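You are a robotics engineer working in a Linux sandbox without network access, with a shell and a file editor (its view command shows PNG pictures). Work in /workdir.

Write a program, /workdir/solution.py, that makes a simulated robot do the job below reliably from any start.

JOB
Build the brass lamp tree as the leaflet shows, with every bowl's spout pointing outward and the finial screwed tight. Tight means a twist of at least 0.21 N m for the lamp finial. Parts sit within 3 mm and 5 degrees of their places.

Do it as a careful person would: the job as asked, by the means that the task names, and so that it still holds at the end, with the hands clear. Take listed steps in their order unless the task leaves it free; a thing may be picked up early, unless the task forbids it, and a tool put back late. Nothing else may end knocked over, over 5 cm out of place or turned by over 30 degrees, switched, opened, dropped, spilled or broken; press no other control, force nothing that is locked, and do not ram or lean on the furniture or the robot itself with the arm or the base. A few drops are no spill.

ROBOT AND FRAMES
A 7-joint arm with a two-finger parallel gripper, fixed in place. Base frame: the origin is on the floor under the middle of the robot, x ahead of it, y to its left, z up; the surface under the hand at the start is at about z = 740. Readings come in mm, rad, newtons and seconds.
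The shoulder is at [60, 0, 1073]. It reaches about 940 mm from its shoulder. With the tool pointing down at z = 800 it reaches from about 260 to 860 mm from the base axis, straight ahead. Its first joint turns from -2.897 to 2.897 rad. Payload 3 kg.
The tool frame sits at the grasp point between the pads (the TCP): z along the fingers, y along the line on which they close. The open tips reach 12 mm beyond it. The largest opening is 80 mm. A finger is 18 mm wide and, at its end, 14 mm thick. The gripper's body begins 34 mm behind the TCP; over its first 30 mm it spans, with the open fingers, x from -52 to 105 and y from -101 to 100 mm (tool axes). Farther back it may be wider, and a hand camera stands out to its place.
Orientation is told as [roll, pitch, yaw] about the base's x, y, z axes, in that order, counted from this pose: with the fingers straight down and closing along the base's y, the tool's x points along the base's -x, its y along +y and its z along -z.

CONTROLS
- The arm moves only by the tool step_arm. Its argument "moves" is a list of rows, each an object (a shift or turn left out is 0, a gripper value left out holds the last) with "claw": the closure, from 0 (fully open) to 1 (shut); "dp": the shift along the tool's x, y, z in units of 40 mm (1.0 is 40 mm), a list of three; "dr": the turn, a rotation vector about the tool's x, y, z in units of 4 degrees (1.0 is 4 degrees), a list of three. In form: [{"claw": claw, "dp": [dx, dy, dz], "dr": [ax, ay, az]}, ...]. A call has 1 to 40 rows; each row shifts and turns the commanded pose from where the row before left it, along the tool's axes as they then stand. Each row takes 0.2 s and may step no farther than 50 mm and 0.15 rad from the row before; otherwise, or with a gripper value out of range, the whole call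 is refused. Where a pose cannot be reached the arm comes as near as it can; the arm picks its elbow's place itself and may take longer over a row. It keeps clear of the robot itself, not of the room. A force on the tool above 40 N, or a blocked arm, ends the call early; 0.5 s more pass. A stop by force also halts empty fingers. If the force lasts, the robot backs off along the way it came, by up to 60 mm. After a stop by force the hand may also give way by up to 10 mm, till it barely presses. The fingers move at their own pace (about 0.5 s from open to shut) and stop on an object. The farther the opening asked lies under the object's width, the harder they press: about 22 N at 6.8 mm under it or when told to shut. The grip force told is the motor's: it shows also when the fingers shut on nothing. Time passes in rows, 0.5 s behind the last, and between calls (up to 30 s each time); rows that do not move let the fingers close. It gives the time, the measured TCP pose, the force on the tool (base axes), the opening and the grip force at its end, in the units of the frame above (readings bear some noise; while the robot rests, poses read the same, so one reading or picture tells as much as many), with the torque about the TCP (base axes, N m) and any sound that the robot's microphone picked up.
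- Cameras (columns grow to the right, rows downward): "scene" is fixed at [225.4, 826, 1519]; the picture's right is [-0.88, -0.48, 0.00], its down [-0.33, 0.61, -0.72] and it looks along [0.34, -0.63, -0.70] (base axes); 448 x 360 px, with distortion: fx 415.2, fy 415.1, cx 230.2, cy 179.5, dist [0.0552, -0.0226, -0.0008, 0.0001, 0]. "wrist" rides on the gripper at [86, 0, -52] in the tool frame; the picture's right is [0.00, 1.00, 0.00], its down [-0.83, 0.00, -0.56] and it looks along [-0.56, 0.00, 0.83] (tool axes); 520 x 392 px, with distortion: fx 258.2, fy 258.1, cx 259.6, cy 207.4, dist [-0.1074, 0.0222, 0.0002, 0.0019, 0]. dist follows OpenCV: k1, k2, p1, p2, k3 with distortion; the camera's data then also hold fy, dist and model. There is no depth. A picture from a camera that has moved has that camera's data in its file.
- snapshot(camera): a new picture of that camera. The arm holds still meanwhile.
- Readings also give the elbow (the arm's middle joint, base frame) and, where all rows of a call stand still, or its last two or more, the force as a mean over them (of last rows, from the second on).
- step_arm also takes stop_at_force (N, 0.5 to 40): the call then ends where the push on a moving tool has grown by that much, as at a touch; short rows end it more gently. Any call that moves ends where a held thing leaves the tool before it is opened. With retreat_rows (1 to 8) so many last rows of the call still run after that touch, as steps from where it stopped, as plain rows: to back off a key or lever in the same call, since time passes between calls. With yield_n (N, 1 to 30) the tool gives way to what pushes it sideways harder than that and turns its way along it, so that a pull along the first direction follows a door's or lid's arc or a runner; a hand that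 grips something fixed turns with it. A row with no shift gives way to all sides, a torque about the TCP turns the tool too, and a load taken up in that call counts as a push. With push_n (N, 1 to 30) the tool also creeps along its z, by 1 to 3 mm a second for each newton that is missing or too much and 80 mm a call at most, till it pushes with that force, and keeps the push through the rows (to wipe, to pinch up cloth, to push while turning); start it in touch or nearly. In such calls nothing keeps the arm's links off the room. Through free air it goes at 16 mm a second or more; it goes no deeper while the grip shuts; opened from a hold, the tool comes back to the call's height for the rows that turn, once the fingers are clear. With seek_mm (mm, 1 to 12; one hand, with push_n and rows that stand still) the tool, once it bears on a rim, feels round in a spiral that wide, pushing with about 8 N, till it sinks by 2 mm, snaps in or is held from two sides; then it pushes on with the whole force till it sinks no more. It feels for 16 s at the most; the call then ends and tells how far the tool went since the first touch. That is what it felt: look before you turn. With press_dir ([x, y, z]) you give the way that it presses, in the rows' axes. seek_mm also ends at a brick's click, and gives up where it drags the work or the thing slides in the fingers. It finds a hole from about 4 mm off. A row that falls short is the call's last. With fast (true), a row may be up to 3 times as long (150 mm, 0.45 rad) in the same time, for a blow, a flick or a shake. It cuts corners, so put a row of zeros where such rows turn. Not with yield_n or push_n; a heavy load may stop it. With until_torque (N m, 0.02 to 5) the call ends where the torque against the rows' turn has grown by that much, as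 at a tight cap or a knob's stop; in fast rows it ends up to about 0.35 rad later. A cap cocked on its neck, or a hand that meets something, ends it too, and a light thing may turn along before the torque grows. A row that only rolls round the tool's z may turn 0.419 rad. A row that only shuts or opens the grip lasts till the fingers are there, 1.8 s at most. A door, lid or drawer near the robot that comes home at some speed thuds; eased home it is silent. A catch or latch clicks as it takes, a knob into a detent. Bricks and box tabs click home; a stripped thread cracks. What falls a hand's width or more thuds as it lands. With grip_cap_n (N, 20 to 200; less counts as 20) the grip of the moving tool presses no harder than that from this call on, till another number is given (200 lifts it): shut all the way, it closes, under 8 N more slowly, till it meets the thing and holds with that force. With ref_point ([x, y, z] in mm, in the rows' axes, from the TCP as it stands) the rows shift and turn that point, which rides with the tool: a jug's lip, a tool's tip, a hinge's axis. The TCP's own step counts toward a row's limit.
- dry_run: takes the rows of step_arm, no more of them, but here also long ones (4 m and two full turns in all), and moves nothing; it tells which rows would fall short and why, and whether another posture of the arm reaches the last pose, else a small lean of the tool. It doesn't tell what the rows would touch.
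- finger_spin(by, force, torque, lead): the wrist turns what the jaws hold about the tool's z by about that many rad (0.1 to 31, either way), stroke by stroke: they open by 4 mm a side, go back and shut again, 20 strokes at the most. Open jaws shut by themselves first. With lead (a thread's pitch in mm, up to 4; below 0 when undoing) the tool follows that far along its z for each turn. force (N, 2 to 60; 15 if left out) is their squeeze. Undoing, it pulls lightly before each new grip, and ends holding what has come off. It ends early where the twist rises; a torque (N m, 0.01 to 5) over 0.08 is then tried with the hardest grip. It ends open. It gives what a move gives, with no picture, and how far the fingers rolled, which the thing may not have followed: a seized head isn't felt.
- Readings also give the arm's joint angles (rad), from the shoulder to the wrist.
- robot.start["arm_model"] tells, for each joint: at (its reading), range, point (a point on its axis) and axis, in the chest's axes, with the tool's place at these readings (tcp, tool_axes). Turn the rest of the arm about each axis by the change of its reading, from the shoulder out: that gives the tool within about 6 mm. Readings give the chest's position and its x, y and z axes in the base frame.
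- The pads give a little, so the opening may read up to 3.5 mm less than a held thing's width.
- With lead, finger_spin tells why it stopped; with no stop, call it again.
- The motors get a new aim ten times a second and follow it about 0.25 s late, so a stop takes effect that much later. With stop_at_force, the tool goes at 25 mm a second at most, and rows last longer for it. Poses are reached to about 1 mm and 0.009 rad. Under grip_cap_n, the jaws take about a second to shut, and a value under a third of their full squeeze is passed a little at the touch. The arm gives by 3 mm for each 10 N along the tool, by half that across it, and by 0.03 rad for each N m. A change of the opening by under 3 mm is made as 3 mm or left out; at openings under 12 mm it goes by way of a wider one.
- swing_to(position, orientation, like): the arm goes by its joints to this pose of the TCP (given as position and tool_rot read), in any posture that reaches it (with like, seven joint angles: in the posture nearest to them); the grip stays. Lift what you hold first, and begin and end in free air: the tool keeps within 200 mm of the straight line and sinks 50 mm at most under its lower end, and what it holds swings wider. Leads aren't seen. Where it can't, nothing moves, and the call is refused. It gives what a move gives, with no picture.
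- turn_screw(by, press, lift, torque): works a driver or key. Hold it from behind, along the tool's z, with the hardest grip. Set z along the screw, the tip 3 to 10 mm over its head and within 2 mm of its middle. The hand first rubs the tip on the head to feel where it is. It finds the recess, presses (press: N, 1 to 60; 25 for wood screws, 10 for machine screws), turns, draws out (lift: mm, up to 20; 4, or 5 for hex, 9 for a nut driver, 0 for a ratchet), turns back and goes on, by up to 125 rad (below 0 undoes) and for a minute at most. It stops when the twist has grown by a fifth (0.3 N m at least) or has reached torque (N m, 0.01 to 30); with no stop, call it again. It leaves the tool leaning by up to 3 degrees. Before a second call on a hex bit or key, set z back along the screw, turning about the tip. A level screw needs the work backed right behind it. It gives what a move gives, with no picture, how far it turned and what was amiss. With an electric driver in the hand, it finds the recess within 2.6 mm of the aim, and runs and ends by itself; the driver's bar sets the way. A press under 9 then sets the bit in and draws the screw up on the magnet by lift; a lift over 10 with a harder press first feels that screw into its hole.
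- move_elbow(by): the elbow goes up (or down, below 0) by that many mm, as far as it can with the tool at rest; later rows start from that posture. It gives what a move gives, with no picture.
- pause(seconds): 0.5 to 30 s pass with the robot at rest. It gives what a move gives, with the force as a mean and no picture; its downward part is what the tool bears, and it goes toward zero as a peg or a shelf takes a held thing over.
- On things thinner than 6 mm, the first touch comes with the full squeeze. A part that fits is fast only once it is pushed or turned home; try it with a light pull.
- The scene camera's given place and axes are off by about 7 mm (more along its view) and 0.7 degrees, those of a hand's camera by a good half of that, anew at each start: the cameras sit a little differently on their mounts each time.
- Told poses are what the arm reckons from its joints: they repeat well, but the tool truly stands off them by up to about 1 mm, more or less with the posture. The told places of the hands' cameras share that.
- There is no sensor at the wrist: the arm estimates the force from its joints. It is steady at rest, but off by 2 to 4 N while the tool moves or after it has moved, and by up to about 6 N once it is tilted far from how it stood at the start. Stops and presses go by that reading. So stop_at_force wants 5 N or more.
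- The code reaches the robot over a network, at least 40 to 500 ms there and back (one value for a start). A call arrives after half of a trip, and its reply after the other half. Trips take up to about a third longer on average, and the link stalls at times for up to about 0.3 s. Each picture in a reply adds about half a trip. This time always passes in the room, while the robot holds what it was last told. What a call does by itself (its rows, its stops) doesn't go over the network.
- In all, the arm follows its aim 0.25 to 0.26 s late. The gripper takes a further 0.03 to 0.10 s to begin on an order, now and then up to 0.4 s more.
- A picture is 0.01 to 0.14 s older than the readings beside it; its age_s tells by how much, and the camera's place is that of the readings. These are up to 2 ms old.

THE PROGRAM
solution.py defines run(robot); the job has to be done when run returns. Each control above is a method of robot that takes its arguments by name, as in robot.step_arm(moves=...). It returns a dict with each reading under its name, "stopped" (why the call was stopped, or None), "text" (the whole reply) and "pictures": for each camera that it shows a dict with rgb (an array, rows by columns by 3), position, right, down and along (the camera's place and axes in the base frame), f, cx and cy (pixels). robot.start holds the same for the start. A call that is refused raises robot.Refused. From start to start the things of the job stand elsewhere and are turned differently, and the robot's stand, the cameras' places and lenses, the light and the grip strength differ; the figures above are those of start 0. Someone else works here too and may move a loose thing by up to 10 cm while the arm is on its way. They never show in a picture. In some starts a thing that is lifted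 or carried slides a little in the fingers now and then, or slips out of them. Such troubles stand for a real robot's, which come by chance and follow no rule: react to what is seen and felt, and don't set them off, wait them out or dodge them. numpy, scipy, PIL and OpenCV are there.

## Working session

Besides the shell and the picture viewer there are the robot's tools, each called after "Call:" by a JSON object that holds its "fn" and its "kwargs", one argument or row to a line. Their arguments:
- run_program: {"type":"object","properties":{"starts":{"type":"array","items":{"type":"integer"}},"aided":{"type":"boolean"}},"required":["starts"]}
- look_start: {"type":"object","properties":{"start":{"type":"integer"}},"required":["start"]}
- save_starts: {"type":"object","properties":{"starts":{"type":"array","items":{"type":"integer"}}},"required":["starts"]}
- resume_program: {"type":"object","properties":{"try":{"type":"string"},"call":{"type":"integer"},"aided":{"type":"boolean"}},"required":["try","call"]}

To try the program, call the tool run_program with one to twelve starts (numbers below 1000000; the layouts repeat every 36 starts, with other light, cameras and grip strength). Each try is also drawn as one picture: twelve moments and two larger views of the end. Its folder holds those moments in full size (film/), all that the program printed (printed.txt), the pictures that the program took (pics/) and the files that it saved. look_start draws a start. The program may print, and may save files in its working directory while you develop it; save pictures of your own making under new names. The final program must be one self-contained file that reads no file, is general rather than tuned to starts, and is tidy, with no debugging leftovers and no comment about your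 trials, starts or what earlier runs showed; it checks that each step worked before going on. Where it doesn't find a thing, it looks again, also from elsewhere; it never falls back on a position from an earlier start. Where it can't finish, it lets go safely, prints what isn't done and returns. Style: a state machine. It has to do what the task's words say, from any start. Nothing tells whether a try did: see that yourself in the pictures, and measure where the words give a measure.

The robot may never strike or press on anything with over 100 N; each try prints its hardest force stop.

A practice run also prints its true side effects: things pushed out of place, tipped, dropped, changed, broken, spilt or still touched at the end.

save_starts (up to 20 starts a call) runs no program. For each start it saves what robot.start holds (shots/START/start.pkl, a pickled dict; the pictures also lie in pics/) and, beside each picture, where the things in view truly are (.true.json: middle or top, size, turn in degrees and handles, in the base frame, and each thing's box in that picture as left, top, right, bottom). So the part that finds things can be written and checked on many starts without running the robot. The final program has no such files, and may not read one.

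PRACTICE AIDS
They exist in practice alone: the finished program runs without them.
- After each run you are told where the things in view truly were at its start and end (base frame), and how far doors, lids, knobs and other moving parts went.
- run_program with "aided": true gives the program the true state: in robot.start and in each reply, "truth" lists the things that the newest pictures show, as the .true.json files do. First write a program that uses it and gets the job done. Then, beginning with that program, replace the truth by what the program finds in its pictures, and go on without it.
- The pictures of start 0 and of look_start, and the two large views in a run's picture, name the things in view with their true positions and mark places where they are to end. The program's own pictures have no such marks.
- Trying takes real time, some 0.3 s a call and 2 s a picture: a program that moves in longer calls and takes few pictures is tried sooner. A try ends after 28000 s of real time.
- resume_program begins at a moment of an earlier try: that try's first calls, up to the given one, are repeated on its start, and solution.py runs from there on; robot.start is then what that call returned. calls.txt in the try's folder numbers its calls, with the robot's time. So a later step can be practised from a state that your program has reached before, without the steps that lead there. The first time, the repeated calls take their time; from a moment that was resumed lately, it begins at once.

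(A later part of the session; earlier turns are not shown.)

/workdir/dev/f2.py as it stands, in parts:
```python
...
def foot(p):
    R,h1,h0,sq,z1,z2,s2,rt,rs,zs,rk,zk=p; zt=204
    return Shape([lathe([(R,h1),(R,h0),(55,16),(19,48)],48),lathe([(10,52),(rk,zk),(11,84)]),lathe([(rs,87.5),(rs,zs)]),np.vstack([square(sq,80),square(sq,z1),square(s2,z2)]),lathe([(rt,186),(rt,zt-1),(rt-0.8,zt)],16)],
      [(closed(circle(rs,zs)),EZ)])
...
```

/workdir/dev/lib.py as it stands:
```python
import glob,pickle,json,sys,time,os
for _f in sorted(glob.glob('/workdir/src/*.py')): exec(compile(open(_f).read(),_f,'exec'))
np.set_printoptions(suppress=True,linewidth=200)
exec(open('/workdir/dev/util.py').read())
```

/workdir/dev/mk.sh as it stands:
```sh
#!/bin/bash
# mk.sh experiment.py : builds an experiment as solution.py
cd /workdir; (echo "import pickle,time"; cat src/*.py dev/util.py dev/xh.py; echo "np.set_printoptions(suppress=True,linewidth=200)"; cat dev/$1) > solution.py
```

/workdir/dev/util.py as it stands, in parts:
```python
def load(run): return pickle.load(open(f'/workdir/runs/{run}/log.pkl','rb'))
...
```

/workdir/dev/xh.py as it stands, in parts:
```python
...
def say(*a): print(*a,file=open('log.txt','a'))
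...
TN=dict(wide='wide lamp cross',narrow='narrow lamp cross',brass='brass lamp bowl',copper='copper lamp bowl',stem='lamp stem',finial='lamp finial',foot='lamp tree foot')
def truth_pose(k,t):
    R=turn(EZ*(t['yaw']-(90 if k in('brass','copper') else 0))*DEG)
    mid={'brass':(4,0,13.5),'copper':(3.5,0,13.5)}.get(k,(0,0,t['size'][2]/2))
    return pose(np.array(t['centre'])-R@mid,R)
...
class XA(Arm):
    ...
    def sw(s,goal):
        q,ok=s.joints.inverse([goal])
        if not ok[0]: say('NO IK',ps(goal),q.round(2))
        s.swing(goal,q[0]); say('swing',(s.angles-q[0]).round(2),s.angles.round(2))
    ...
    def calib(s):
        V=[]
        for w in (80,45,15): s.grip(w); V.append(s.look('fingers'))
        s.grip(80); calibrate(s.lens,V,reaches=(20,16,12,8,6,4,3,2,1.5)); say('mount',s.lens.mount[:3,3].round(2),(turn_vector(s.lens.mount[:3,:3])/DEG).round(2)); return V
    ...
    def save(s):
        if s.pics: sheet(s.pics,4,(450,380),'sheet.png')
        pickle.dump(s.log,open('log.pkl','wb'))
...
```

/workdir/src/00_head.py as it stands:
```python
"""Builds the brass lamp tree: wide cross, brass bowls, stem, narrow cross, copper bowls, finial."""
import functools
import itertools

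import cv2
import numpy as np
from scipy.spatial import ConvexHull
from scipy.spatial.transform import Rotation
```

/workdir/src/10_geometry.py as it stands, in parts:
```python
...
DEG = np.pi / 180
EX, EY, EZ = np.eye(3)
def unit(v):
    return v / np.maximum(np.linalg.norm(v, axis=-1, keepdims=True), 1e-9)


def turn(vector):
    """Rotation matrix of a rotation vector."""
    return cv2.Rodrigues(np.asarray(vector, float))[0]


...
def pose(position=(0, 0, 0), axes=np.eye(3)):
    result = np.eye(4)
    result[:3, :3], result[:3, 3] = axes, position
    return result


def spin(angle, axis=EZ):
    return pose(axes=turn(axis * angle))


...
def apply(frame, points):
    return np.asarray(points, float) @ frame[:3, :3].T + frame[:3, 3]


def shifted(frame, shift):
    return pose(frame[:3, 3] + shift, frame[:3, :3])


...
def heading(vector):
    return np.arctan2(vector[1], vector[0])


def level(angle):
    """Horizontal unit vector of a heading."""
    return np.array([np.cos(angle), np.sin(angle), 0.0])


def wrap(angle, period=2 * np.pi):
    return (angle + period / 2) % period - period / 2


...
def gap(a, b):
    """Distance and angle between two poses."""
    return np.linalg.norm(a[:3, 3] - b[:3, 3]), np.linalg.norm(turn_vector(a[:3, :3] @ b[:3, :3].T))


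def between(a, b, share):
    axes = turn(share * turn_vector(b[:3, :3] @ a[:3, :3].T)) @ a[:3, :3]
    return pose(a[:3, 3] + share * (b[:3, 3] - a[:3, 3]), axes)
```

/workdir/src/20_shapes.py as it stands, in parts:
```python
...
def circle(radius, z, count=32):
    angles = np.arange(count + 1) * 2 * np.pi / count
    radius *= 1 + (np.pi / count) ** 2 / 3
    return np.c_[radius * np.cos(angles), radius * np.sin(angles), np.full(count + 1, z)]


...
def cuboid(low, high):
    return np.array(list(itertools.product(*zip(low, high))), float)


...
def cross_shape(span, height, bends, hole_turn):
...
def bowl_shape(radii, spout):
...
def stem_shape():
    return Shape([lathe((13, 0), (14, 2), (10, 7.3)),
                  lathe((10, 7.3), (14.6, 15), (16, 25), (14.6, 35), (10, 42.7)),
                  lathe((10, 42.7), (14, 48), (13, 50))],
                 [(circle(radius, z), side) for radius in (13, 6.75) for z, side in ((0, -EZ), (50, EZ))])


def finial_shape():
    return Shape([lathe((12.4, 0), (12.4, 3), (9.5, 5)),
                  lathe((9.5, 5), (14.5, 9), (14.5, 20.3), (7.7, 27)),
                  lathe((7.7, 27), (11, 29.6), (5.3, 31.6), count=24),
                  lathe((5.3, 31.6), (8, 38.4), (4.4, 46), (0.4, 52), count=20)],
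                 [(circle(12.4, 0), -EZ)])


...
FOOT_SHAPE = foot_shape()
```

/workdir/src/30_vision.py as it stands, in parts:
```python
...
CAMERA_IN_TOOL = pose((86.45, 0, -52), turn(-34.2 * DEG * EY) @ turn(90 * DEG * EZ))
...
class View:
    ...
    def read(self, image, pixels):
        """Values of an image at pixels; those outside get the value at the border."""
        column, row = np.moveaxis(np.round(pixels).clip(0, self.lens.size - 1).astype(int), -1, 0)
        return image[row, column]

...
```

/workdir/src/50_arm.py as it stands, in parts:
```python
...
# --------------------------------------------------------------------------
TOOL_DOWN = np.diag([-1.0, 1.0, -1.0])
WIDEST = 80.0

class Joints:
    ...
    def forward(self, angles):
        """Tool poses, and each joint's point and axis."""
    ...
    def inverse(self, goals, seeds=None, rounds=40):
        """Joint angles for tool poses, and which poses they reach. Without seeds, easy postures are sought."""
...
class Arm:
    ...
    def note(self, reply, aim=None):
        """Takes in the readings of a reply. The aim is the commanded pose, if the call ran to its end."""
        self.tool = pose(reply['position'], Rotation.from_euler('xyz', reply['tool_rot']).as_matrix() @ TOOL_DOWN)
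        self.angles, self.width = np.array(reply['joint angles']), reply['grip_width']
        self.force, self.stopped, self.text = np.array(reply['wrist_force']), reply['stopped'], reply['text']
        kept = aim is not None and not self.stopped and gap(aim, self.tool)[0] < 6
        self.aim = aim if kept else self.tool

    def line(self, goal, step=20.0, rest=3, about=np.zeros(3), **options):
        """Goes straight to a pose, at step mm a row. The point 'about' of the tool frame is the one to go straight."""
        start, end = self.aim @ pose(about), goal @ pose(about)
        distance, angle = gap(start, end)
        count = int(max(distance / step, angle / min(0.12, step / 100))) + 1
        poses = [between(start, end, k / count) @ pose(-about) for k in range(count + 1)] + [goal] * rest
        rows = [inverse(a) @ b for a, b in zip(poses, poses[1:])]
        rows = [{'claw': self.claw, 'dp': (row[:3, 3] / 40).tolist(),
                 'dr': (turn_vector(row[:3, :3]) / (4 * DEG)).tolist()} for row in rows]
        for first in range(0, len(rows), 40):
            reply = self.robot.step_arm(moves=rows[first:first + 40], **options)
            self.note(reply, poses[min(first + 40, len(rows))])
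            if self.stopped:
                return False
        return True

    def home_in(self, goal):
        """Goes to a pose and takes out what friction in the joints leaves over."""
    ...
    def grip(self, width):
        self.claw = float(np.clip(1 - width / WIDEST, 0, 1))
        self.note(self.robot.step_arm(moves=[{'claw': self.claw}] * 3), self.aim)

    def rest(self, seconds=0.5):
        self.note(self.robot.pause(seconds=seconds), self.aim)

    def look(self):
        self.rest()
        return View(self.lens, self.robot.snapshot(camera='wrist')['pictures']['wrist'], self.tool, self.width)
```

```bash
cd /workdir/runs/012_start38; cat log.txt | grep -v "^swing" | cut -c1-420
```

```text
mount [2.39 0.11 1.71] [0.1  0.21 0.3 ]
foot [580.5 -422.5 739.7 yaw 44.9 tilt 0.0@0]
finial d[ 0.2 -0.1  0.2] r[ 0.1 -0.   0.1] 0.69
gripped tool [ 494.8 -640.8  775.6] err d[-0.3  0.2 -0. ] r[-0.2  0.  -0.2] w 28.2 F [-0.5  0.4 -0.6] M [0.04, -0.22, 0.08] t 43.7
lifted tool [ 494.8 -640.7  835.6] err d[-0.3  0.3 -0. ] r[-0.2  0.  -0.2] w 28.2 F [-0.5 -1.  -2.1] M [0.12, -0.28, -0.03] t 47.0
in hand d[-0.6  0.5  0.7] r[-0.  -0.   0.6] 0.78
in hand d[-0.   0.3  0.2] r[-0.1 -0.5 -0.6] 0.78
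base d[ 0.   0.4 -0.1] r[0.1 0.  0. ] 0.83
aligned tool [ 580.9 -422.8  967.2] err d[ 0.  -0.2  0.2] r[-0.2 -0.  -0.2] w 28.2 F [-3.3 -0.3 -1.5] M [-0.07, -0.5, 0.25] t 55.9
down 5 tool [ 580.7 -422.7  961.8] err d[-0.2 -0.1 -0.2] r[-0.2 -0.  -0.2] w 28.2 F [ 2.5  0.3 -1.5] M [-0.02, 0.07, 0.12] t 57.5
down 7 tool [ 580.9 -422.6  960.1] err d[ 0.  -0.   0.1] r[-0.2 -0.  -0.2] w 28.2 F [ 1.8  0.3 -2.1] M [-0.12, -0.01, 0.15] t 58.9
down 9 tool [ 580.9 -422.8  957.9] err d[ 0.  -0.2 -0.1] r[-0.2 -0.  -0.2] w 28.2 F [ 0.2 -0.3 -2.7] M [-0.06, -0.16, 0.12] t 60.3
   STOP stopped in row 4: the force on the tool changed by as much as was asked; the commanded pose now lies on the row's line, as far along as the tool got
down 11 tool [ 580.5 -423.   955.3] err d[0. 0. 0.] r[0. 0. 0.] w 28.2 F [-1.8 -2.1 -2.9] M [0.31, -0.3, 0.09] t 61.7
   truth [([580.0, -423.0, 962.0], 61.0, 0)]
   truth [([580.0, -423.0, 962.0], 61.0, 0)]
spin tool [ 580.4 -422.6  954.9] err d[0. 0. 0.] r[0. 0. 0.] w 44.2 F [-0.9 -1.  -1. ] M [0.15, -0.27, 0.06] t 114.8
{'stopped': None, 'clock': 114.8, 'wrist_force': [-0.9, -1.0, -1.0], 'mean force': [-0.85, -0.9, -1.0], 'ft_torque': [0.15, -0.27, 0.06], 'grip_width': 44.2, 'gripper_force': 0.1, 'fingers rolled': 12.008, 'strokes': 6, 'pictures': {}}
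   truth [([580.0, -423.0, 960.0], 95.0, 0)]
   truth [([580.0, -423.0, 842.0], 45.0, 0)]
spin tool [ 580.5 -423.   954. ] err d[0. 0. 0.] r[0. 0. 0.] w 44.2 F [-0.2 -0.6 -0.5] M [0.04, -0.23, -0.09] t 157.7
{'stopped': None, 'clock': 157.7, 'wrist_force': [-0.2, -0.6, -0.5], 'mean force': [-0.1, -0.65, -0.53], 'ft_torque': [0.04, -0.23, -0.09], 'grip_width': 44.2, 'gripper_force': 0.1, 'fingers rolled': 12.008, 'strokes': 5, 'pictures': {}}
   truth [([580.0, -423.0, 958.0], 127.0, 0)]
   truth [([580.0, -423.0, 842.0], 45.0, 0)]
spin tool [ 580.3 -423.   952.9] err d[0. 0. 0.] r[0. 0. 0.] w 44.2 F [-1.2 -1.2 -1.9] M [0.09, -0.2, -0.03] t 207.4
{'stopped': None, 'clock': 207.4, 'wrist_force': [-1.2, -1.2, -1.9], 'mean force': [-1.19, -1.09, -1.82], 'ft_torque': [0.09, -0.2, -0.03], 'grip_width': 44.2, 'gripper_force': 0.0, 'fingers rolled': 12.008, 'strokes': 5, 'pictures': {}}
   truth [([580.0, -423.0, 956.0], 160.0, 0)]
   truth [([580.0, -423.0, 842.0], 45.0, 0)]
```

```bash
cd /workdir
cat > dev/t12.py <<'E'
exec(open('/workdir/dev/lib.py').read())
im=np.full((1000,1400,3),255,np.uint8); D=[]
col={'brass lamp bowl':(0,180,220),'copper lamp bowl':(0,0,200),'lamp tree foot':(0,0,0),'wide lamp cross':(0,160,0),'narrow lamp cross':(200,160,0),'lamp stem':(200,0,200),'lamp finial':(255,0,0),'lamp tree leaflet':(128,128,128)}
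for s in range(40):
    d=pickle.load(open(f'shots/{s}/start.pkl','rb')); c=d['pictures']['scene']; p=c['position']+c['along']*(740-c['position'][2])/c['along'][2]
    b=heading(p-[60,0,0]); T={}
    for f in glob.glob(f'shots/{s}/pics/*.true.json'):
        J=json.load(open(f)); J=J if isinstance(J,list) else J.get('things',J)
        for t in J: T[tuple(t['centre'])]=t
    for t in T.values():
        q=turn(-b*EZ)@(np.array(t['centre'])-[60,0,0]); u=(int(700-q[1]),int(1000-q[0]))
        if t['name'] in col: cv2.circle(im,u,4,col[t['name']],-1)
        if 'foot' in t['name']: D.append((np.hypot(q[0],q[1]),heading(q)/DEG,np.linalg.norm(p[:2]-[60,0])))
for r in range(300,1000,100): cv2.circle(im,(700,1000),r,(200,200,200))
for a in range(-60,61,15): cv2.line(im,(700,1000),(int(700-1000*np.sin(a*DEG)),int(1000-1000*np.cos(a*DEG))),(200,200,200))
D=np.array(D); print(D.min(0),D.max(0)); cv2.imwrite('v/a.png',cv2.resize(im,None,fx=0.7,fy=0.7,interpolation=cv2.INTER_AREA))
E
python dev/t12.py
```

```text
[502.04880241  -9.28163715 419.78475712] [700.42415721  11.64237729 706.25853991]
```

View /workdir/v/a.png

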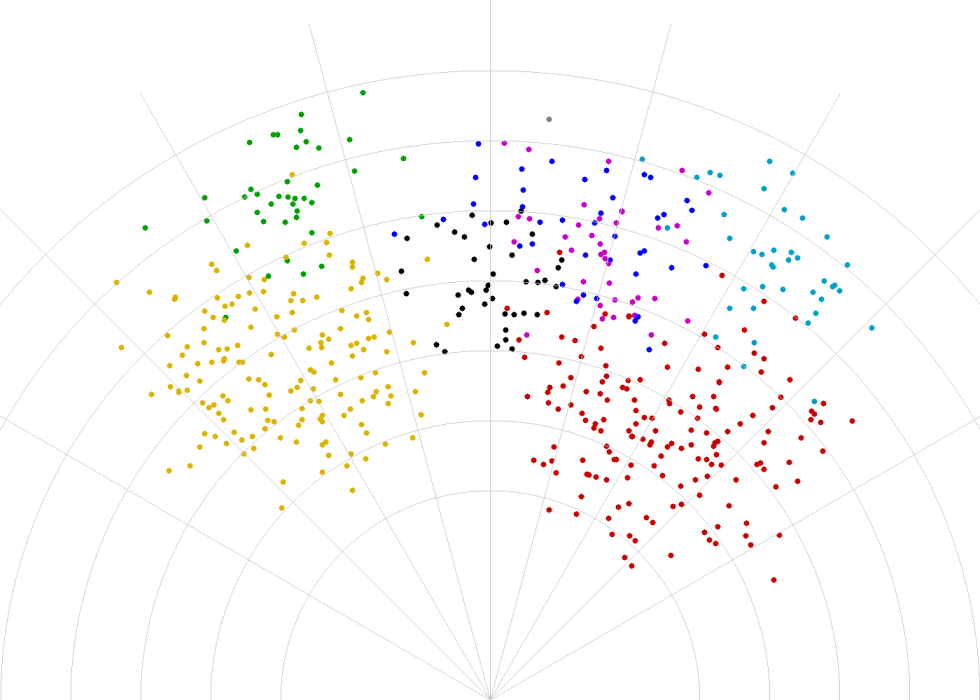

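```bash
cd /workdir; awk 'NR>1{d=$2-p; printf "%s:%.1f ", substr($4,1,4), d} {p=$2}' runs/011_start38/calls.txt | cut -c1-1500; ls -la --time-style=full-iso runs/011_start38/pics | awk '{print $7,$9}' | grep png | sed -n '1p;4p;10p;16p;24p'
```

```text
paus:1.1 snap:0.1 step:1.4 paus:1.1 snap:0.1 step:1.5 paus:1.1 snap:0.1 step:1.7 swin:3.4 step:1.8 paus:1.1 snap:0.1 step:1.3 swin:2.2 step:1.8 paus:1.1 snap:0.1 step:1.3 swin:1.9 step:1.8 paus:1.1 snap:0.1 step:1.3 swin:4.4 step:1.8 paus:1.1 snap:0.2 step:1.6 step:1.0 swin:2.0 step:2.7 paus:1.1 snap:0.1 step:1.9 step:1.6 step:1.4 step:1.4 step:1.4 paus:1.1 step:1.5 paus:1.0 step:2.3 paus:1.1 snap:0.1 step:2.1 swin:2.3 step:1.6 paus:1.1 snap:0.1 step:1.7 step:1.4 step:1.4 step:1.4 step:2.2 step:1.6 step:1.7 step:2.4 step:2.6 step:1.8 paus:1.1 snap:0.1 step:1.9 step:1.2 step:2.0 paus:1.1 snap:0.1 step:1.6 step:1.0 swin:3.0 step:2.6 paus:1.1 snap:0.1 step:1.9 step:1.6 step:1.4 step:1.4 step:1.4 paus:1.1 step:1.4 paus:1.1 step:2.2 paus:1.1 snap:0.1 step:2.1 swin:5.2 step:2.2 paus:1.1 snap:0.1 step:1.5 step:1.4 step:1.4 step:1.4 step:1.6 step:1.4 step:1.4 step:1.4 paus:1.1 snap:0.1 step:1.5 step:1.8 step:1.8 paus:1.1 snap:0.1 step:1.5 step:1.4 swin:5.1 step:2.6 paus:1.1 snap:0.1 step:1.9 step:1.6 paus:1.1 step:1.6 paus:1.1 step:2.3 paus:1.1 snap:0.0 step:2.1 swin:3.2 step:2.3 paus:1.0 snap:0.2 step:1.7 step:1.4 step:1.4 step:1.4 step:1.6 step:1.4 step:1.4 step:1.4 paus:1.1 snap:0.1 step:2.1 step:1.8 step:1.8 paus:1.1 snap:0.1 step:1.6 step:1.2 swin:2.5 step:2.6 paus:1.1 snap:0.1 step:1.9 step:1.2 paus:1.1 step:1.4 paus:1.1 step:2.2 paus:1.2 snap:0.1 step:1.9 
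00:00:00.000000000 000_scene.png
00:00:00.000000000 006_wrist.png
00:00:00.000000000 042_wrist.png
00:00:00.000000000 104_wrist.png
00:00:00.000000000 167_wrist.png
```

```bash
cd /workdir; cat > src/25_kinds.py <<'E'
# --------------------------------------------------------------------------
# The kinds of part: how they can lie, and how the hand can hold them.
# --------------------------------------------------------------------------
TOOL_DOWN = np.diag([-1.0, 1.0, -1.0])


def hand(position, side, lean=0.0):
    """A tool pose with the camera towards the heading 'side'. A lean above 0 lifts the camera's side."""
    return pose(position, turn(EZ * (side + np.pi)) @ turn(EY * lean) @ TOOL_DOWN)


class Grasp(typing.NamedTuple):
    tool: np.ndarray    # the tool's pose in the part's frame
    width: float        # of the part between the pads
    cost: float


def grasps(height, width, sides, leans, backs=(0,), cost=lambda side, lean: 0):
    """Grasps across a part's axis. The tool may stand back, so that it holds nearer its tips."""
    return [Grasp(hand(EZ * height, side * DEG, lean * DEG) @ pose(-EZ * back), width, cost(side, lean) + back / 20)
            for side in sides for lean in leans for back in backs]


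class Kind:
    def __init__(self, name, shape, metal, symmetry, tilts, holds):
        """Symmetry: so many equal turns about its axis, 0 if round. Tilts: those it comes to rest at."""
        self.name, self.shape, self.metal, self.symmetry = name, shape, metal, symmetry
        self.tilts, self.holds = np.array(tilts) * DEG, holds
        self.height = shape.points[:, 2].max()

    def lowest(self, frame):
        return apply(frame, self.shape.points)[:, 2].min()

    def resting(self, spot, side, lying, roll=0.0):
        """Its pose on a spot of a level surface, with its top tilted by 'lying' towards the heading 'side'."""
        frame = spin(side) @ spin(lying, EY) @ spin(roll)
        middle = apply(frame, self.shape.middle * EZ)
        return shifted(frame, spot - [middle[0], middle[1], self.lowest(frame)])


def cross_kind(name, span, height, bends, hole_turn):
    kind = Kind(name, cross_shape(span, height, bends, hole_turn), 'brass', 4, [0],
                grasps(20, 28, range(45, 360, 90), (-25, -12, 0, 15, 30, 40, 45, 50)))
    kind.span, kind.hole_turn = span, hole_turn
    return kind


def bowl_kind(name, metal, radii, spout, tipped):
    def awkward(side, lean):
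        return (wrap(side, 180) / 60) ** 4 + (lean / 60) ** 2

    sides = [side for side in range(0, 360, 10) if abs(wrap(side, 180)) <= 50]
    kind = Kind(name, bowl_shape(radii, spout), metal, 1, [0, tipped, 180],
                grasps(22, 2 * radii[-1], sides, range(-60, 61, 10), (0, 4), awkward))
    kind.peg_holds = [Grasp(shifted(hold.tool, -EZ * 6), 8, 0)
                      for hold in grasps(0, 8, range(0, 360, 15), (120, 125, 130, -140, -145))]
    return kind


WIDE = cross_kind('wide cross', 88, 26, (33.7, 61.6), 0)
NARROW = cross_kind('narrow cross', 60, 24, (25.6, 41), np.pi / 4)
BRASS = bowl_kind('brass bowl', 'brass', (8.4, 14.2, 18.5, 20.2, 20.7, 20.7), 8, 43)
COPPER = bowl_kind('copper bowl', 'copper', (7.9, 12.1, 15.1, 17.1, 17.4, 17.2), 7.1, 50)
STEM = Kind('stem', stem_shape(), 'brass', 0, [0, 90],
            grasps(25, 32, range(0, 360, 15), range(-140, 141, 10), (0, 4)))
FINIAL = Kind('finial', finial_shape(), 'brass', 0, [0, 90, 110],
              grasps(15, 29, range(0, 360, 15), range(-140, 141, 5), (0, 4, 7)))
KINDS = (WIDE, BRASS, STEM, NARROW, COPPER, FINIAL)


E
python - <<'E'
s=open('/workdir/src/50_arm.py').read()
s=s.replace("TOOL_DOWN = np.diag([-1.0, 1.0, -1.0])\n","")
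s=s.replace("""        self.aim = aim if kept else self.tool
""","""        self.aim, self.settled = aim if kept else self.tool, False
""").replace("""            if self.stopped:
                return False
        return True
""","""            if self.stopped:
                return False
        self.settled = rest >= 3
        return True
""").replace("""[{'claw': self.claw}] * 3), self.aim)
""","""[{'claw': self.claw}] * 3), self.aim)
        self.settled = True
""").replace("""        self.note(self.robot.pause(seconds=seconds), self.aim)

    def look(self):
        self.rest()
""","""        self.note(self.robot.pause(seconds=seconds), self.aim)
        self.settled = True

    def look(self):
        if not self.settled:
            self.rest()
""")
open('/workdir/src/50_arm.py','w').write(s)
s=open('/workdir/src/00_head.py').read().replace("import itertools\n","import itertools\nimport typing\n")
open('/workdir/src/00_head.py','w').write(s)
E
cat > src/60_room.py <<'E'
# --------------------------------------------------------------------------
# Keeping clear of things. Moving bodies are boxes or balls, obstacles are points and solid blocks.
# --------------------------------------------------------------------------
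HAND_BOXES = np.array([
    [(-21, -102, -62), (21, 102, -34)], [(-27, -102, -78), (27, 102, -62)], [(-32, -102, -107), (32, 102, -78)],
    [(-52, -17, -82), (-20, 17, -40)], [(20, -8, -98), (60, 8, -74)], [(58, -8, -88), (80, 8, -63)],
    [(74, -16, -85), (92, 16, -52)], [(88, -16, -76), (106, 16, -43)],
    [(-48, -48, -150), (48, 48, -107)], [(-32, -92, -148), (32, 92, -107)], [(-52, -52, -270), (52, 52, -150)]], float)
FINGER_BOXES = np.array([[(-9, 0, -7), (9, 14.5, 12)], [(-10, 7, -14), (10, 20, -6)],
                         [(-10.5, 11, -22), (10.5, 26, -14)], [(-10.5, 0, -34), (10.5, 26, -21)]], float)
LINK_RADIUS = 70.0
BOARD_SIDE, BOARD_THICKNESS = 280.0, 16.0


def hand_boxes(width):
    finger = FINGER_BOXES + EY * width / 2
    return np.vstack([HAND_BOXES, finger, np.sort(finger * [1, -1, 1], axis=1)])


def into(frames, points):
    """Points of the base frame as each of many frames has them."""
    return (points - frames[:, None, :3, 3]) @ frames[:, :3, :3]


def box_distance(points, boxes):
    """From points to the nearest of some boxes; below 0 inside."""
    points = points.astype(np.float32)
    nearest = np.full(points.shape[:-1], 1e4, np.float32)
    for low, high in boxes.astype(np.float32):
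        x, y, z = (np.maximum(low[k] - points[..., k], points[..., k] - high[k]) for k in range(3))
        outside = np.sqrt(np.maximum(x, 0) ** 2 + np.maximum(y, 0) ** 2 + np.maximum(z, 0) ** 2)
        nearest = np.minimum(nearest, outside + np.minimum(np.maximum(np.maximum(x, y), z), 0))
    return nearest


class Obstacle:
    CELL = 30.0

    def __init__(self, points, least, easy, block=None):
        """Nothing may come nearer than 'least'; from 'easy' on, the distance doesn't matter."""
        self.points, self.least, self.easy, self.block = points, least, easy, block
        cells, index = np.unique(np.floor(points / self.CELL), axis=0, return_inverse=True)
        self.clumps = [points[index.ravel() == k] for k in range(len(cells))]
        self.centres = np.array([clump.mean(0) for clump in self.clumps])
        self.radii = np.array([np.linalg.norm(clump - clump.mean(0), axis=1).max() for clump in self.clumps])

    @classmethod
    def solid(cls, frame, low, high, least, easy, spacing=7.0):
        corners = cuboid(low, high)
        edges = [np.linspace(a, b, int(np.linalg.norm(b - a) / spacing) + 2)
                 for a, b in itertools.combinations(corners, 2) if (a != b).sum() == 1]
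        return cls(apply(frame, np.vstack(edges)), least, easy, (inverse(frame), np.array([[low, high]], float)))

    def from_block(self, points):
        return box_distance(apply(self.block[0], points), self.block[1])

    def from_boxes(self, frames, boxes, enough):
        """Distance from boxes that ride with each of the frames, as far as it is under 'enough'."""
        distance = np.full(len(frames), float(enough))
        if self.block:
            corners = np.vstack([cuboid(*box) for box in boxes])
            placed = corners @ frames[:, :3, :3].transpose(0, 2, 1) + frames[:, None, :3, 3]
            distance = np.minimum(distance, self.from_block(placed).min(1))
        spots = frames[:, :3, 3]
        away = box_distance(self.centres, np.array([[spots.min(0), spots.max(0)]]))
        near = np.flatnonzero(away < np.linalg.norm(boxes, axis=2).max() + self.CELL + enough)
        close = box_distance(into(frames, self.centres[near]), boxes) - self.radii[near] < distance[:, None]
        for clump, rows in zip(near, close.T):
            rows = np.flatnonzero(rows & (distance > 0))
            if len(rows):
                distance[rows] = np.minimum(distance[rows], box_distance(into(frames[rows], self.clumps[clump]), boxes).min(1))
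        return distance

    def from_balls(self, centres):
        spaces = np.linalg.norm(centres[..., None, :] - self.centres, axis=-1) - self.radii
        distance = spaces.min(-1)
        return (np.minimum(distance, self.from_block(centres)) if self.block else distance).min(1) - LINK_RADIUS

    def cost(self, distance, extra):
        room = (distance - extra - self.least) / (self.easy - self.least)
        return np.where(room < 0, np.inf, np.maximum(1 - room, 0) ** 2)


def crowding(obstacles, paths, boxes, extra=0.0):
    """For each path of frames: 0 where the boxes stay well clear, more as they come near, infinite if too near."""
    total = np.zeros(len(paths))
    for obstacle in obstacles:
        alive = np.flatnonzero(np.isfinite(total))
        if len(alive):
            distance = obstacle.from_boxes(paths[alive].reshape(-1, 4, 4), boxes, obstacle.easy + extra)
            total[alive] += obstacle.cost(distance.reshape(len(alive), -1).min(1), extra)
    return total


def link_crowding(obstacles, joints, angles, extra=0.0):
    """The same for the forearm and the wrist in some postures."""
    _, points, axes = joints.forward(angles)
    elbow, wrist = points[:, 3], points[:, 5]
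    balls = [wrist + share * (elbow - wrist) for share in (0, 0.2, 0.4, 0.7, 1)]
    balls += [wrist + side * 45 * axes[:, 5] for side in (-1, 1)]
    return sum(obstacle.cost(obstacle.from_balls(np.stack(balls, 1)), extra) for obstacle in obstacles)


def sweep(frames, shift, spacing=16.0):
    """For each frame, the path along a straight shift."""
    shares = np.linspace(0, 1, int(np.linalg.norm(shift) / spacing) + 2)
    paths = np.repeat(np.asarray(frames)[:, None], len(shares), 1)
    paths[..., :3, 3] += shares[:, None] * shift
    return paths


E
cat > src/65_scene.py <<'E'
# --------------------------------------------------------------------------
# What the program knows about the table and the things on it.
# --------------------------------------------------------------------------
LEAFLET_WIDTH, LEAFLET_LENGTH, LEAFLET_LEAN = 420.0, 297.0, 27 * DEG


class Part:
    def __init__(self, kind, frame, score=0.0):
        self.kind, self.frame, self.score = kind, frame, score
        self.made_for = self.made = None

    @property
    def middle(self):
        return apply(self.frame, self.kind.shape.middle * EZ)

    @property
    def drawn(self):
        return self.kind.shape, self.frame

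    def obstacle(self, least=1.5, easy=9.0):
        if self.made_for is None or self.made_for[0] is not self.frame or self.made_for[1] != least:
            self.made_for = self.frame, least
            self.made = Obstacle(apply(self.frame, self.kind.shape.skin), least, easy)
        return self.made


class Scene:
    def __init__(self):
        self.table = 740.0
        self.foot = self.leaflet = None
        self.boards, self.loose, self.built = [], [], []
        self.furniture = []

    def furnish(self):
        """Makes the obstacles that stay where they are."""
        self.furniture = [Obstacle.solid(pose(EZ * self.table), (-2e3, -2e3, -100), (2e3, 2e3, 0), 1.8, 6, 5e3)]
        half = BOARD_SIDE / 2
        self.furniture += [Obstacle.solid(board, (-half, -half, -BOARD_THICKNESS), (half, half, 0), 1.8, 6)
                           for board in self.boards]
        if self.leaflet is not None:
            self.furniture.append(Obstacle.solid(self.leaflet, (0, -LEAFLET_WIDTH / 2, 0),
                                                 (150, LEAFLET_WIDTH / 2, LEAFLET_LENGTH), 10, 35, 12))

    def lamp(self, built=None):
        if self.foot is None:
            return []
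        return [part.obstacle(4.0, 16.0) for part in [self.foot, *(self.built if built is None else built)]]

    def obstacles(self, without=(), built=None):
        built = [part for part in (self.built if built is None else built) if part not in without]
        return self.furniture + self.lamp(built) + [part.obstacle() for part in self.loose if part not in without]

    def drawn(self, without=()):
        """Shapes and poses of what may hide other things in a picture."""
        return [part.drawn for part in [self.foot, *self.built, *self.loose] if part and part not in without]

    def ground(self, spots, margin=0.0):
        """Height of the table or the board under some spots."""
        spots = np.asarray(spots, float)
        height = np.full(spots.shape[:-1], self.table)
        for board in self.boards:
            on_board = np.abs(apply(inverse(board), spots)[..., :2]).max(-1) < BOARD_SIDE / 2 + margin
            height = np.where(on_board, board[2, 3], height)
        return height


E
cat > src/70_travel.py <<'E'
# --------------------------------------------------------------------------
# Getting the hand from place to place.
# --------------------------------------------------------------------------
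class Trouble(Exception):
    """A step did not go as planned."""


class Pilot:
    SWING_ROOM = 18.0

    def __init__(self, arm, scene):
        self.arm, self.scene, self.joints = arm, scene, arm.joints
        self.held = None    # the part in the fingers, and its pose in the tool frame
        self.grip = np.eye(4)

    def postures(self, tools, obstacles, shift=None):
        """Joint angles for tool poses (at the end of a straight shift, if given) and what they cost."""
        angles, reached = self.joints.inverse(tools)
        cost = self.joints.strain(angles) + link_crowding(obstacles, self.joints, angles)
        if shift is not None:
            first = angles
            angles, also = self.joints.inverse(sweep(tools, shift, 1e4)[:, -1], first, 14)
            reached &= also & (np.abs(angles - first).max(1) < 0.35 + np.linalg.norm(shift) / 200)
            cost = np.maximum(cost, self.joints.strain(angles) + link_crowding(obstacles, self.joints, angles))
        return angles, np.where(reached, cost, np.inf)

    def path_is_clear(self, tools, angles=None, extra=0.0):
        obstacles = self.scene.obstacles(without=[self.held])
        cost = crowding(obstacles, tools[None], hand_boxes(self.arm.width), extra)[0]
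        if self.held and np.isfinite(cost):
            points = self.held.kind.shape.points
            cost += crowding(obstacles, (tools @ self.grip)[None], np.array([[points.min(0), points.max(0)]]), extra)[0]
        if angles is not None:
            cost += link_crowding(obstacles, self.joints, angles, extra / 2).max()
        return np.isfinite(cost)

    def joint_path(self, start, end):
        angles = np.linspace(start, end, int(np.abs(end - start).max() / 0.035) + 3)
        return self.joints.forward(angles)[0], angles

    def swing_is_clear(self, start, end):
        return self.path_is_clear(*self.joint_path(start, end), self.SWING_ROOM)

    def raised(self, tool, angles, height):
        """The pose over a tool pose at a height, drawn in where the arm can't reach it, and its posture."""
        rise = height - tool[2, 3]
        if rise < 10:
            return tool, angles
        inward = unit((self.joints.shoulder - tool[:3, 3]) * [1, 1, 0])
        for pull in (0, 0.4, 0.8, -0.4):
            path = sweep([tool], rise * (EZ + pull * inward))[0]
            over, reached = self.joints.inverse(path[-1:], [angles], 20)
            if reached[0] and np.abs(over[0] - angles).max() < 0.35 + rise / 200 and self.path_is_clear(path[1:], None, -1):
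                return path[-1], over[0]
        return None

    def travel(self, goal, angles):
        """Up, across by the joints, and down again, no higher than the things in the way demand."""
        lowest = min(self.arm.tool[2, 3], goal[2, 3])
        for by_middle, height in itertools.product((False, True), np.arange(lowest, lowest + 401, 50)):
            start = self.raised(self.arm.aim, self.arm.angles, height)
            end = start and self.raised(goal, angles, height)
            if not end:
                continue
            stops = [start[1], end[1]]
            if by_middle:
                stops.insert(1, np.array([(start[1][0] + end[1][0]) / 2, -0.15, 0, 2.0, 0, 1.2, (start[1][6] + end[1][6]) / 2]))
            if all(self.swing_is_clear(a, b) for a, b in zip(stops, stops[1:])):
                if start[0] is not self.arm.aim:
                    self.go(start[0], step=35, rest=0)
                for stop in stops[1:-1]:
                    self.swing(self.joints.forward(stop[None])[0][0], stop)
                self.swing(*end)
                if end[0] is not goal:
                    self.go(goal, step=30)
                return
        raise Trouble('there is no free way for the arm')

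    def swing(self, goal, angles, depth=0):
        """Swings by the joints, in shorter stretches where the tool would stray far from the straight line."""
        tools, stops = self.joint_path(self.arm.angles, angles)
        spots = tools[:, :3, 3]
        stray = np.linalg.norm(spots - np.linspace(spots[0], spots[-1], len(spots)), axis=1).max()
        if stray < 150 and spots[:, 2].min() > min(spots[0, 2], spots[-1, 2]) - 35:
            try:
                if not self.arm.swing(goal, angles):
                    raise Trouble('the arm was stopped on its way')
                return
            except self.arm.robot.Refused:
                pass
        if depth >= 3:
            raise Trouble('the arm refuses the way')
        half = len(stops) // 2
        self.swing(tools[half], stops[half], depth + 1)
        self.swing(goal, angles, depth + 1)

    def go(self, goal, **options):
        if not self.arm.line(goal, **options):
            raise Trouble('the arm was stopped on its way')

    def reach(self, goal, angles):
        """Goes straight if the goal is near, the way free and the posture alike, else travels."""
        distance, angle = gap(self.arm.aim, goal)
        tools = np.array([between(self.arm.aim, goal, share) for share in np.linspace(0, 1, 12)])
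        if (distance < 160 and angle < 50 * DEG and np.abs(angles - self.arm.angles).max() < 1.0
                and self.joints.inverse(tools[-1:], [self.arm.angles], 20)[1][0] and self.path_is_clear(tools[1:], None, 2)):
            self.go(goal, step=25)
        else:
            self.travel(goal, angles)

    def view_of(self, target, distances, slopes, unlike=(), without=(), sides=np.arange(0, 360, 20) * DEG, slope_cost=0.25):
        """Takes a picture of a point from a free, near place, from another side than the views 'unlike'.
        Distances and slopes (degrees down) are in the order of liking."""
        choices = list(itertools.product(enumerate(distances), enumerate(slopes), sides))
        tools = np.array([looking(target, distance, side, slope * DEG) for (_, distance), (_, slope), side in choices])
        cost = np.array([0.5 * a + slope_cost * b for (a, _), (b, _), _ in choices])
        eyes = (tools @ CAMERA_IN_TOOL)[:, :3, 3]
        for view in unlike:
            apart = np.arccos(np.clip(unit(eyes - target) @ unit(view.camera[:3, 3] - target), -1, 1))
            cost += 6 * np.maximum(1 - apart / (40 * DEG), 0)
        for obstacle in self.scene.lamp([part for part in self.scene.built if part not in without]):
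            if self.scene.foot not in without or obstacle is not self.scene.foot.made:
                cost += 2.5 * hidden_share(obstacle.points[::3], eyes, target)
        obstacles = self.scene.obstacles()
        cost += 0.3 * crowding(obstacles, tools[:, None], hand_boxes(self.arm.width), self.SWING_ROOM + 2)
        best = np.argsort(cost)[:120]
        angles, strain = self.postures(tools[best], obstacles)
        cost = cost[best] + strain + 0.25 * np.abs(angles - self.arm.angles).max(1)
        for choice in np.argsort(cost)[:4]:
            if np.isfinite(cost[choice]):
                try:
                    self.reach(tools[best[choice]], angles[choice])
                    return self.arm.look()
                except Trouble:
                    continue
        raise Trouble('there is no place to look from')


def looking(target, distance, side, slope):
    """The tool pose whose camera looks at a point from the heading 'side', down by 'slope'."""
    tool = hand((0, 0, 0), side, slope - 55.8 * DEG)
    camera = tool @ CAMERA_IN_TOOL
    return shifted(tool, target - camera[:3, 2] * distance - camera[:3, 3])


def hidden_share(points, eyes, target):
    """Roughly how much of a small thing at the target these points hide from each eye."""
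    lines = unit(eyes - target)
    along = lines @ (points - target).T
    aside = np.sqrt(np.maximum(((points - target) ** 2).sum(1) - along ** 2, 0))
    return np.minimum(((along > 20) & (aside < 26)).sum(1) / 20, 1)


E
cat > dev/t13.py <<'E'
exec(open('/workdir/dev/lib.py').read())
for k in KINDS: print(k.name,len(k.holds),len(k.shape.skin))
print(len(FOOT_SHAPE.skin))
for s in (0,1,2,3,4):
    for f in glob.glob(f'shots/{s}/pics/*.true.json'):
        for t in json.load(open(f)):
            if 'leaflet' in t['name'] or ('board' in t['name'] and s<2): print(s,t)
E
python dev/t13.py; python - <<'E'
import pickle
L=pickle.load(open('/workdir/runs/009_start10/log.pkl','rb'))
print({str(t) for e in L for t in e['truth'] if 'leaf' in t['name']})
E
```

```text
wide cross 32 1008
brass bowl 572 400
stem 1392 452
narrow cross 32 840
copper bowl 572 298
finial 4104 382
3194
{"{'name': 'lamp tree leaflet', 'centre': [894.0, 100.0, 873.0], 'size': [420.0, 193.0, 265.0], 'yaw': -89.0, 'tilt': 0, 'foot_top_z': [740.0, 1005.0]}"}Traceback (most recent call last):
  File "/workdir/dev/t13.py", line 7, in <module>
    if 'leaflet' in t['name'] or ('board' in t['name'] and s<2): print(s,t)
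                    ~^^^^^^^^
TypeError: string indices must be integers, not 'str'
```

```bash
cd /workdir; cat >> dev/xh.py <<'E'
KN=dict(wide=WIDE,narrow=NARROW,brass=BRASS,copper=COPPER,stem=STEM,finial=FINIAL)
FOOT=Kind('foot',FOOT_SHAPE,'brass',4,[0],[])
def merge_truth(lists):
    T={}
    for l in lists:
        for t in l: T[(t['name'],)+tuple(t['centre'])]=t
    return list(T.values())
def truth_scene(T):
    sc=Scene()
    for t in T:
        if 'board' in t['name']: sc.boards.append(pose(t['centre'][:2]+[756],turn(EZ*t['yaw']*DEG)))
        if 'leaflet' in t['name']: sc.leaflet=pose(t['centre'][:2]+[740])@spin((t['yaw']+90)*DEG)@pose((-96.5,0,0))@spin(LEAFLET_LEAN,EY)
        if t['name']==TN['foot']: sc.foot=Part(FOOT,truth_pose('foot',t))
        for k in KN:
            if t['name']==TN[k]: sc.loose.append(Part(KN[k],truth_pose(k,t))); sc.loose[-1].t=t
    sc.furnish(); return sc
E
cat > dev/x4.py <<'E'
def run(robot):
    a=XA(robot); a.t0=time.time()
    try: go(a)
    finally: pickle.dump({k:robot.start[k] for k in robot.start if k!='truth'},open('start.pkl','wb')); a.save(); say('real',time.time()-a.t0)
def go(a):
    c=a.robot.start['pictures']['scene']; p=c['position']+c['along']*(740-c['position'][2])/c['along'][2]; sh=a.joints.shoulder*[1,1,0]; b=heading(p-sh)
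    a.line(shifted(a.aim,EZ*max(0,1045-a.aim[2,3])),step=30,rest=0)
    a.sw(hand(sh+level(b)*330+EZ*1010,b+np.pi,20*DEG)); G=a.calib()
    for r,az,el in [(450,0,80),(450,-45,80),(760,-39,70),(760,-13,70),(760,13,70),(760,39,70),(450,45,80)]:
        a.sw(looking(sh+level(b+az*DEG)*r+EZ*740,410,b+az*DEG+np.pi,el*DEG)); a.look('survey')
    sc=truth_scene(merge_truth([e['truth'] for e in a.log if e['tag']=='survey'])); P=Pilot(a,sc); say(len(sc.loose),len(sc.boards),sc.leaflet is not None)
    left=list(sc.loose); a.look0=a.look
    while left:
        part=min(left,key=lambda p:np.linalg.norm(p.middle-a.tool[:3,3])); left.remove(part); t=part.t
        if part.kind in (BRASS,COPPER) and t['tilt']==0 and np.random.rand()<0.5: continue
        a.look=lambda:a.look0(part.kind.name); V=[]; t0=time.process_time()
        d=(210,260) if part.kind in(WIDE,NARROW) else (150,190,240)
        try:
            V.append(P.view_of(np.array(t['centre']),d,(75,85,62)))
            V.append(P.view_of(np.array(t['centre']),d,(45,55,38,70),V))
        except Trouble as e: say('TROUBLE',e)
        say(part.kind.name,t['centre'],[v.tool[:3,3].round() for v in V],round(time.process_time()-t0,1),a.last['clock'])
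E
dev/mk.sh x4.py
```

```text
(no output)
```

Call:
{"fn": "run_program", "kwargs": {
  "starts": [41,42,46],
  "aided": true
}}

```text
start 41: the program ran to its end; ended at 92 s after 77 calls; force stops 0; side effects: none; picture: runs/013_start41/film.png
truly, at the start (base frame, mm): lamp tree foot middle [631.0, -347.0, 842.0], turned 42.0 degrees; brass lamp bowl middle [858.0, -77.0, 759.0], turned -149.0 degrees; brass lamp bowl middle [664.0, -132.0, 753.0], turned 63.0 degrees; brass lamp bowl middle [736.0, 70.0, 753.0], turned -32.0 degrees; brass lamp bowl middle [796.0, 25.0, 753.0], turned -81.0 degrees; copper lamp bowl middle [441.0, -364.0, 753.0], turned 2.0 degrees; copper lamp bowl middle [319.0, -384.0, 753.0], turned -137.0 degrees; copper lamp bowl middle [279.0, -428.0, 753.0], turned 52.0 degrees; copper lamp bowl middle [260.0, -516.0, 753.0], turned 73.0 degrees; wide lamp cross middle [919.0, -219.0, 769.0], turned -90.0 degrees; lamp stem middle [618.0, -580.0, 781.0], turned -18.0 degrees; narrow lamp cross middle [482.0, -704.0, 768.0], turned -45.0 degrees; lamp finial middle [576.0, -452.0, 752.0], turned 55.0 degrees
truly, at the end (base frame, mm): lamp tree foot middle [631.0, -347.0, 842.0], turned 42.0 degrees; brass lamp bowl middle [858.0, -77.0, 759.0], turned -149.0 degrees; brass lamp bowl middle [664.0, -132.0, 753.0], turned 63.0 degrees; brass lamp bowl middle [683.0, 114.0, 753.0], turned 125.0 degrees; brass lamp bowl middle [796.0, 25.0, 753.0], turned -81.0 degrees; copper lamp bowl middle [441.0, -364.0, 753.0], turned 2.0 degrees; copper lamp bowl middle [319.0, -384.0, 753.0], turned -137.0 degrees; wide lamp cross middle [919.0, -219.0, 769.0], turned -90.0 degrees; lamp stem middle [618.0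, -580.0, 781.0], turned -18.0 degrees; narrow lamp cross middle [482.0, -704.0, 768.0], turned -45.0 degrees; lamp finial middle [576.0, -452.0, 752.0], turned 55.0 degrees; copper bowl board middle [474.0, -594.0, 748.0], turned -135.0 degrees

start 42: the program ran to its end; ended at 124 s after 83 calls; force stops 0; side effects: none; picture: runs/013_start42/film.png
truly, at the start (base frame, mm): lamp tree foot middle [630.0, 134.0, 842.0], turned 138.0 degrees; brass lamp bowl middle [360.0, 374.0, 753.0], turned 158.0 degrees; brass lamp bowl middle [393.0, 256.0, 753.0], turned 39.0 degrees; brass lamp bowl middle [367.0, 459.0, 753.0], turned 178.0 degrees; brass lamp bowl middle [511.0, 305.0, 759.0], turned -69.0 degrees; copper lamp bowl middle [492.0, 12.0, 753.0], turned 64.0 degrees; copper lamp bowl middle [432.0, -123.0, 753.0], turned 86.0 degrees; copper lamp bowl middle [346.0, -62.0, 753.0], turned 37.0 degrees; copper lamp bowl middle [536.0, -225.0, 759.0], turned 85.0 degrees; wide lamp cross middle [655.0, 395.0, 769.0], turned -45.0 degrees; lamp stem middle [641.0, -81.0, 781.0], turned 129.0 degrees; narrow lamp cross middle [722.0, -336.0, 767.0], turned -119.0 degrees; lamp finial middle [711.0, -29.0, 752.0], turned 138.0 degrees; brass bowl board middle [605.0, 415.0, 748.0], turned -90.0 degrees
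truly, at the end (base frame, mm): lamp tree foot middle [630.0, 134.0, 842.0], turned 138.0 degrees; copper lamp bowl middle [492.0, 12.0, 753.0], turned 64.0 degrees; copper lamp bowl middle [432.0, -123.0, 753.0], turned 86.0 degrees; copper lamp bowl middle [346.0, -62.0, 753.0], turned 37.0 degrees; copper lamp bowl middle [536.0, -225.0, 759.0], turned 85.0 degrees; lamp stem middle [641.0, -81.0, 781.0], turned 129.0 degrees; narrow lamp cross middle [722.0, -336.0, 767.0], turned -119.0 degrees; lamp finial middle [711.0, -29.0, 752.0], turned 138.0 degrees; copper bowl board middle [623.0, -190.0, 748.0], turned -90.0 degrees; folded teal t-shirt middle [732.0, -635.0, 771.0], turned 91.0 degrees; folded teal t-shirt middle [740.0, -627.0, 750.0], turned 89.0 degrees

start 46: the program ran to its end; ended at 146 s after 99 calls; force stops 0; side effects: none; picture: runs/013_start46/film.png
truly, at the start (base frame, mm): lamp tree foot middle [612.0, -6.0, 842.0], turned -180.0 degrees; brass lamp bowl middle [483.0, 495.0, 749.0], turned 163.0 degrees; brass lamp bowl middle [465.0, 110.0, 753.0], turned 107.0 degrees; brass lamp bowl middle [402.0, 361.0, 753.0], turned -134.0 degrees; brass lamp bowl middle [418.0, 249.0, 753.0], turned 65.0 degrees; copper lamp bowl middle [512.0, -177.0, 759.0], turned -82.0 degrees; copper lamp bowl middle [450.0, -188.0, 748.0], turned -125.0 degrees; copper lamp bowl middle [450.0, -299.0, 748.0], turned -178.0 degrees; copper lamp bowl middle [385.0, -133.0, 753.0], turned 37.0 degrees; wide lamp cross middle [657.0, 333.0, 769.0], turned -1.0 degrees; lamp stem middle [688.0, -152.0, 781.0], turned 163.0 degrees; narrow lamp cross middle [587.0, -308.0, 768.0], turned -89.0 degrees; lamp finial middle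 [748.0, -85.0, 754.0], turned -84.0 degrees
truly, at the end (base frame, mm): lamp tree foot middle [612.0, -6.0, 842.0], turned -180.0 degrees; brass lamp bowl middle [483.0, 495.0, 749.0], turned 163.0 degrees; brass lamp bowl middle [465.0, 110.0, 753.0], turned 107.0 degrees; brass lamp bowl middle [402.0, 361.0, 753.0], turned -134.0 degrees; brass lamp bowl middle [418.0, 249.0, 753.0], turned 65.0 degrees; copper lamp bowl middle [512.0, -177.0, 759.0], turned -82.0 degrees; copper lamp bowl middle [450.0, -188.0, 748.0], turned -125.0 degrees; copper lamp bowl middle [450.0, -299.0, 748.0], turned -178.0 degrees; copper lamp bowl middle [385.0, -133.0, 753.0], turned 37.0 degrees; wide lamp cross middle [657.0, 333.0, 769.0], turned -1.0 degrees; lamp stem middle [688.0, -152.0, 781.0], turned 163.0 degrees; narrow lamp cross middle [587.0, -308.0, 768.0], turned -89.0 degrees; lamp finial middle [748.0, -85.0, 754.0], turned -84.0 degrees; lamp tree leaflet middle [894.0, 100.0, 873.0], turned -89.0 degrees; copper bowl board middle [605.0, -285.0, 748.0], turned -90.0 degrees; brass bowl board middle [605.0, 315.0, 748.0], turned -90.0 degrees
```

```bash
cd /workdir/runs; tail -qn1 013*/log.txt; grep -v "^swing" 013_start41/log.txt | cut -c1-200
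```

```text
real 127.08273506164551
real 157.40865063667297
real 184.86147737503052
mount [-3.67 -3.06 -4.02] [-0.09 -0.01 -0.  ]
12 2 True
brass bowl [736.0, 70.0, 753.0] [array([750.,  48., 820.]), array([726.,  66., 824.])] 0.7 43.2
wide cross [919.0, -219.0, 769.0] [array([ 895., -199.,  891.]), array([ 868., -201.,  883.])] 0.3 53.7
finial [576.0, -452.0, 752.0] [array([ 589., -474.,  820.]), array([ 566., -456.,  824.])] 0.5 64.0
stem [618.0, -580.0, 781.0] [array([ 622., -555.,  849.]), array([ 608., -584.,  852.])] 0.3 70.3
narrow cross [482.0, -704.0, 768.0] [array([ 488., -695.,  894.]), array([ 428., -704.,  882.])] 0.2 76.4
copper bowl [319.0, -384.0, 753.0] [array([ 339., -401.,  821.]), array([ 321., -373.,  824.])] 0.4 84.4
copper bowl [441.0, -364.0, 753.0] [array([ 436., -389.,  820.]), array([ 430., -360.,  824.])] 0.4 91.9
real 127.08273506164551
```

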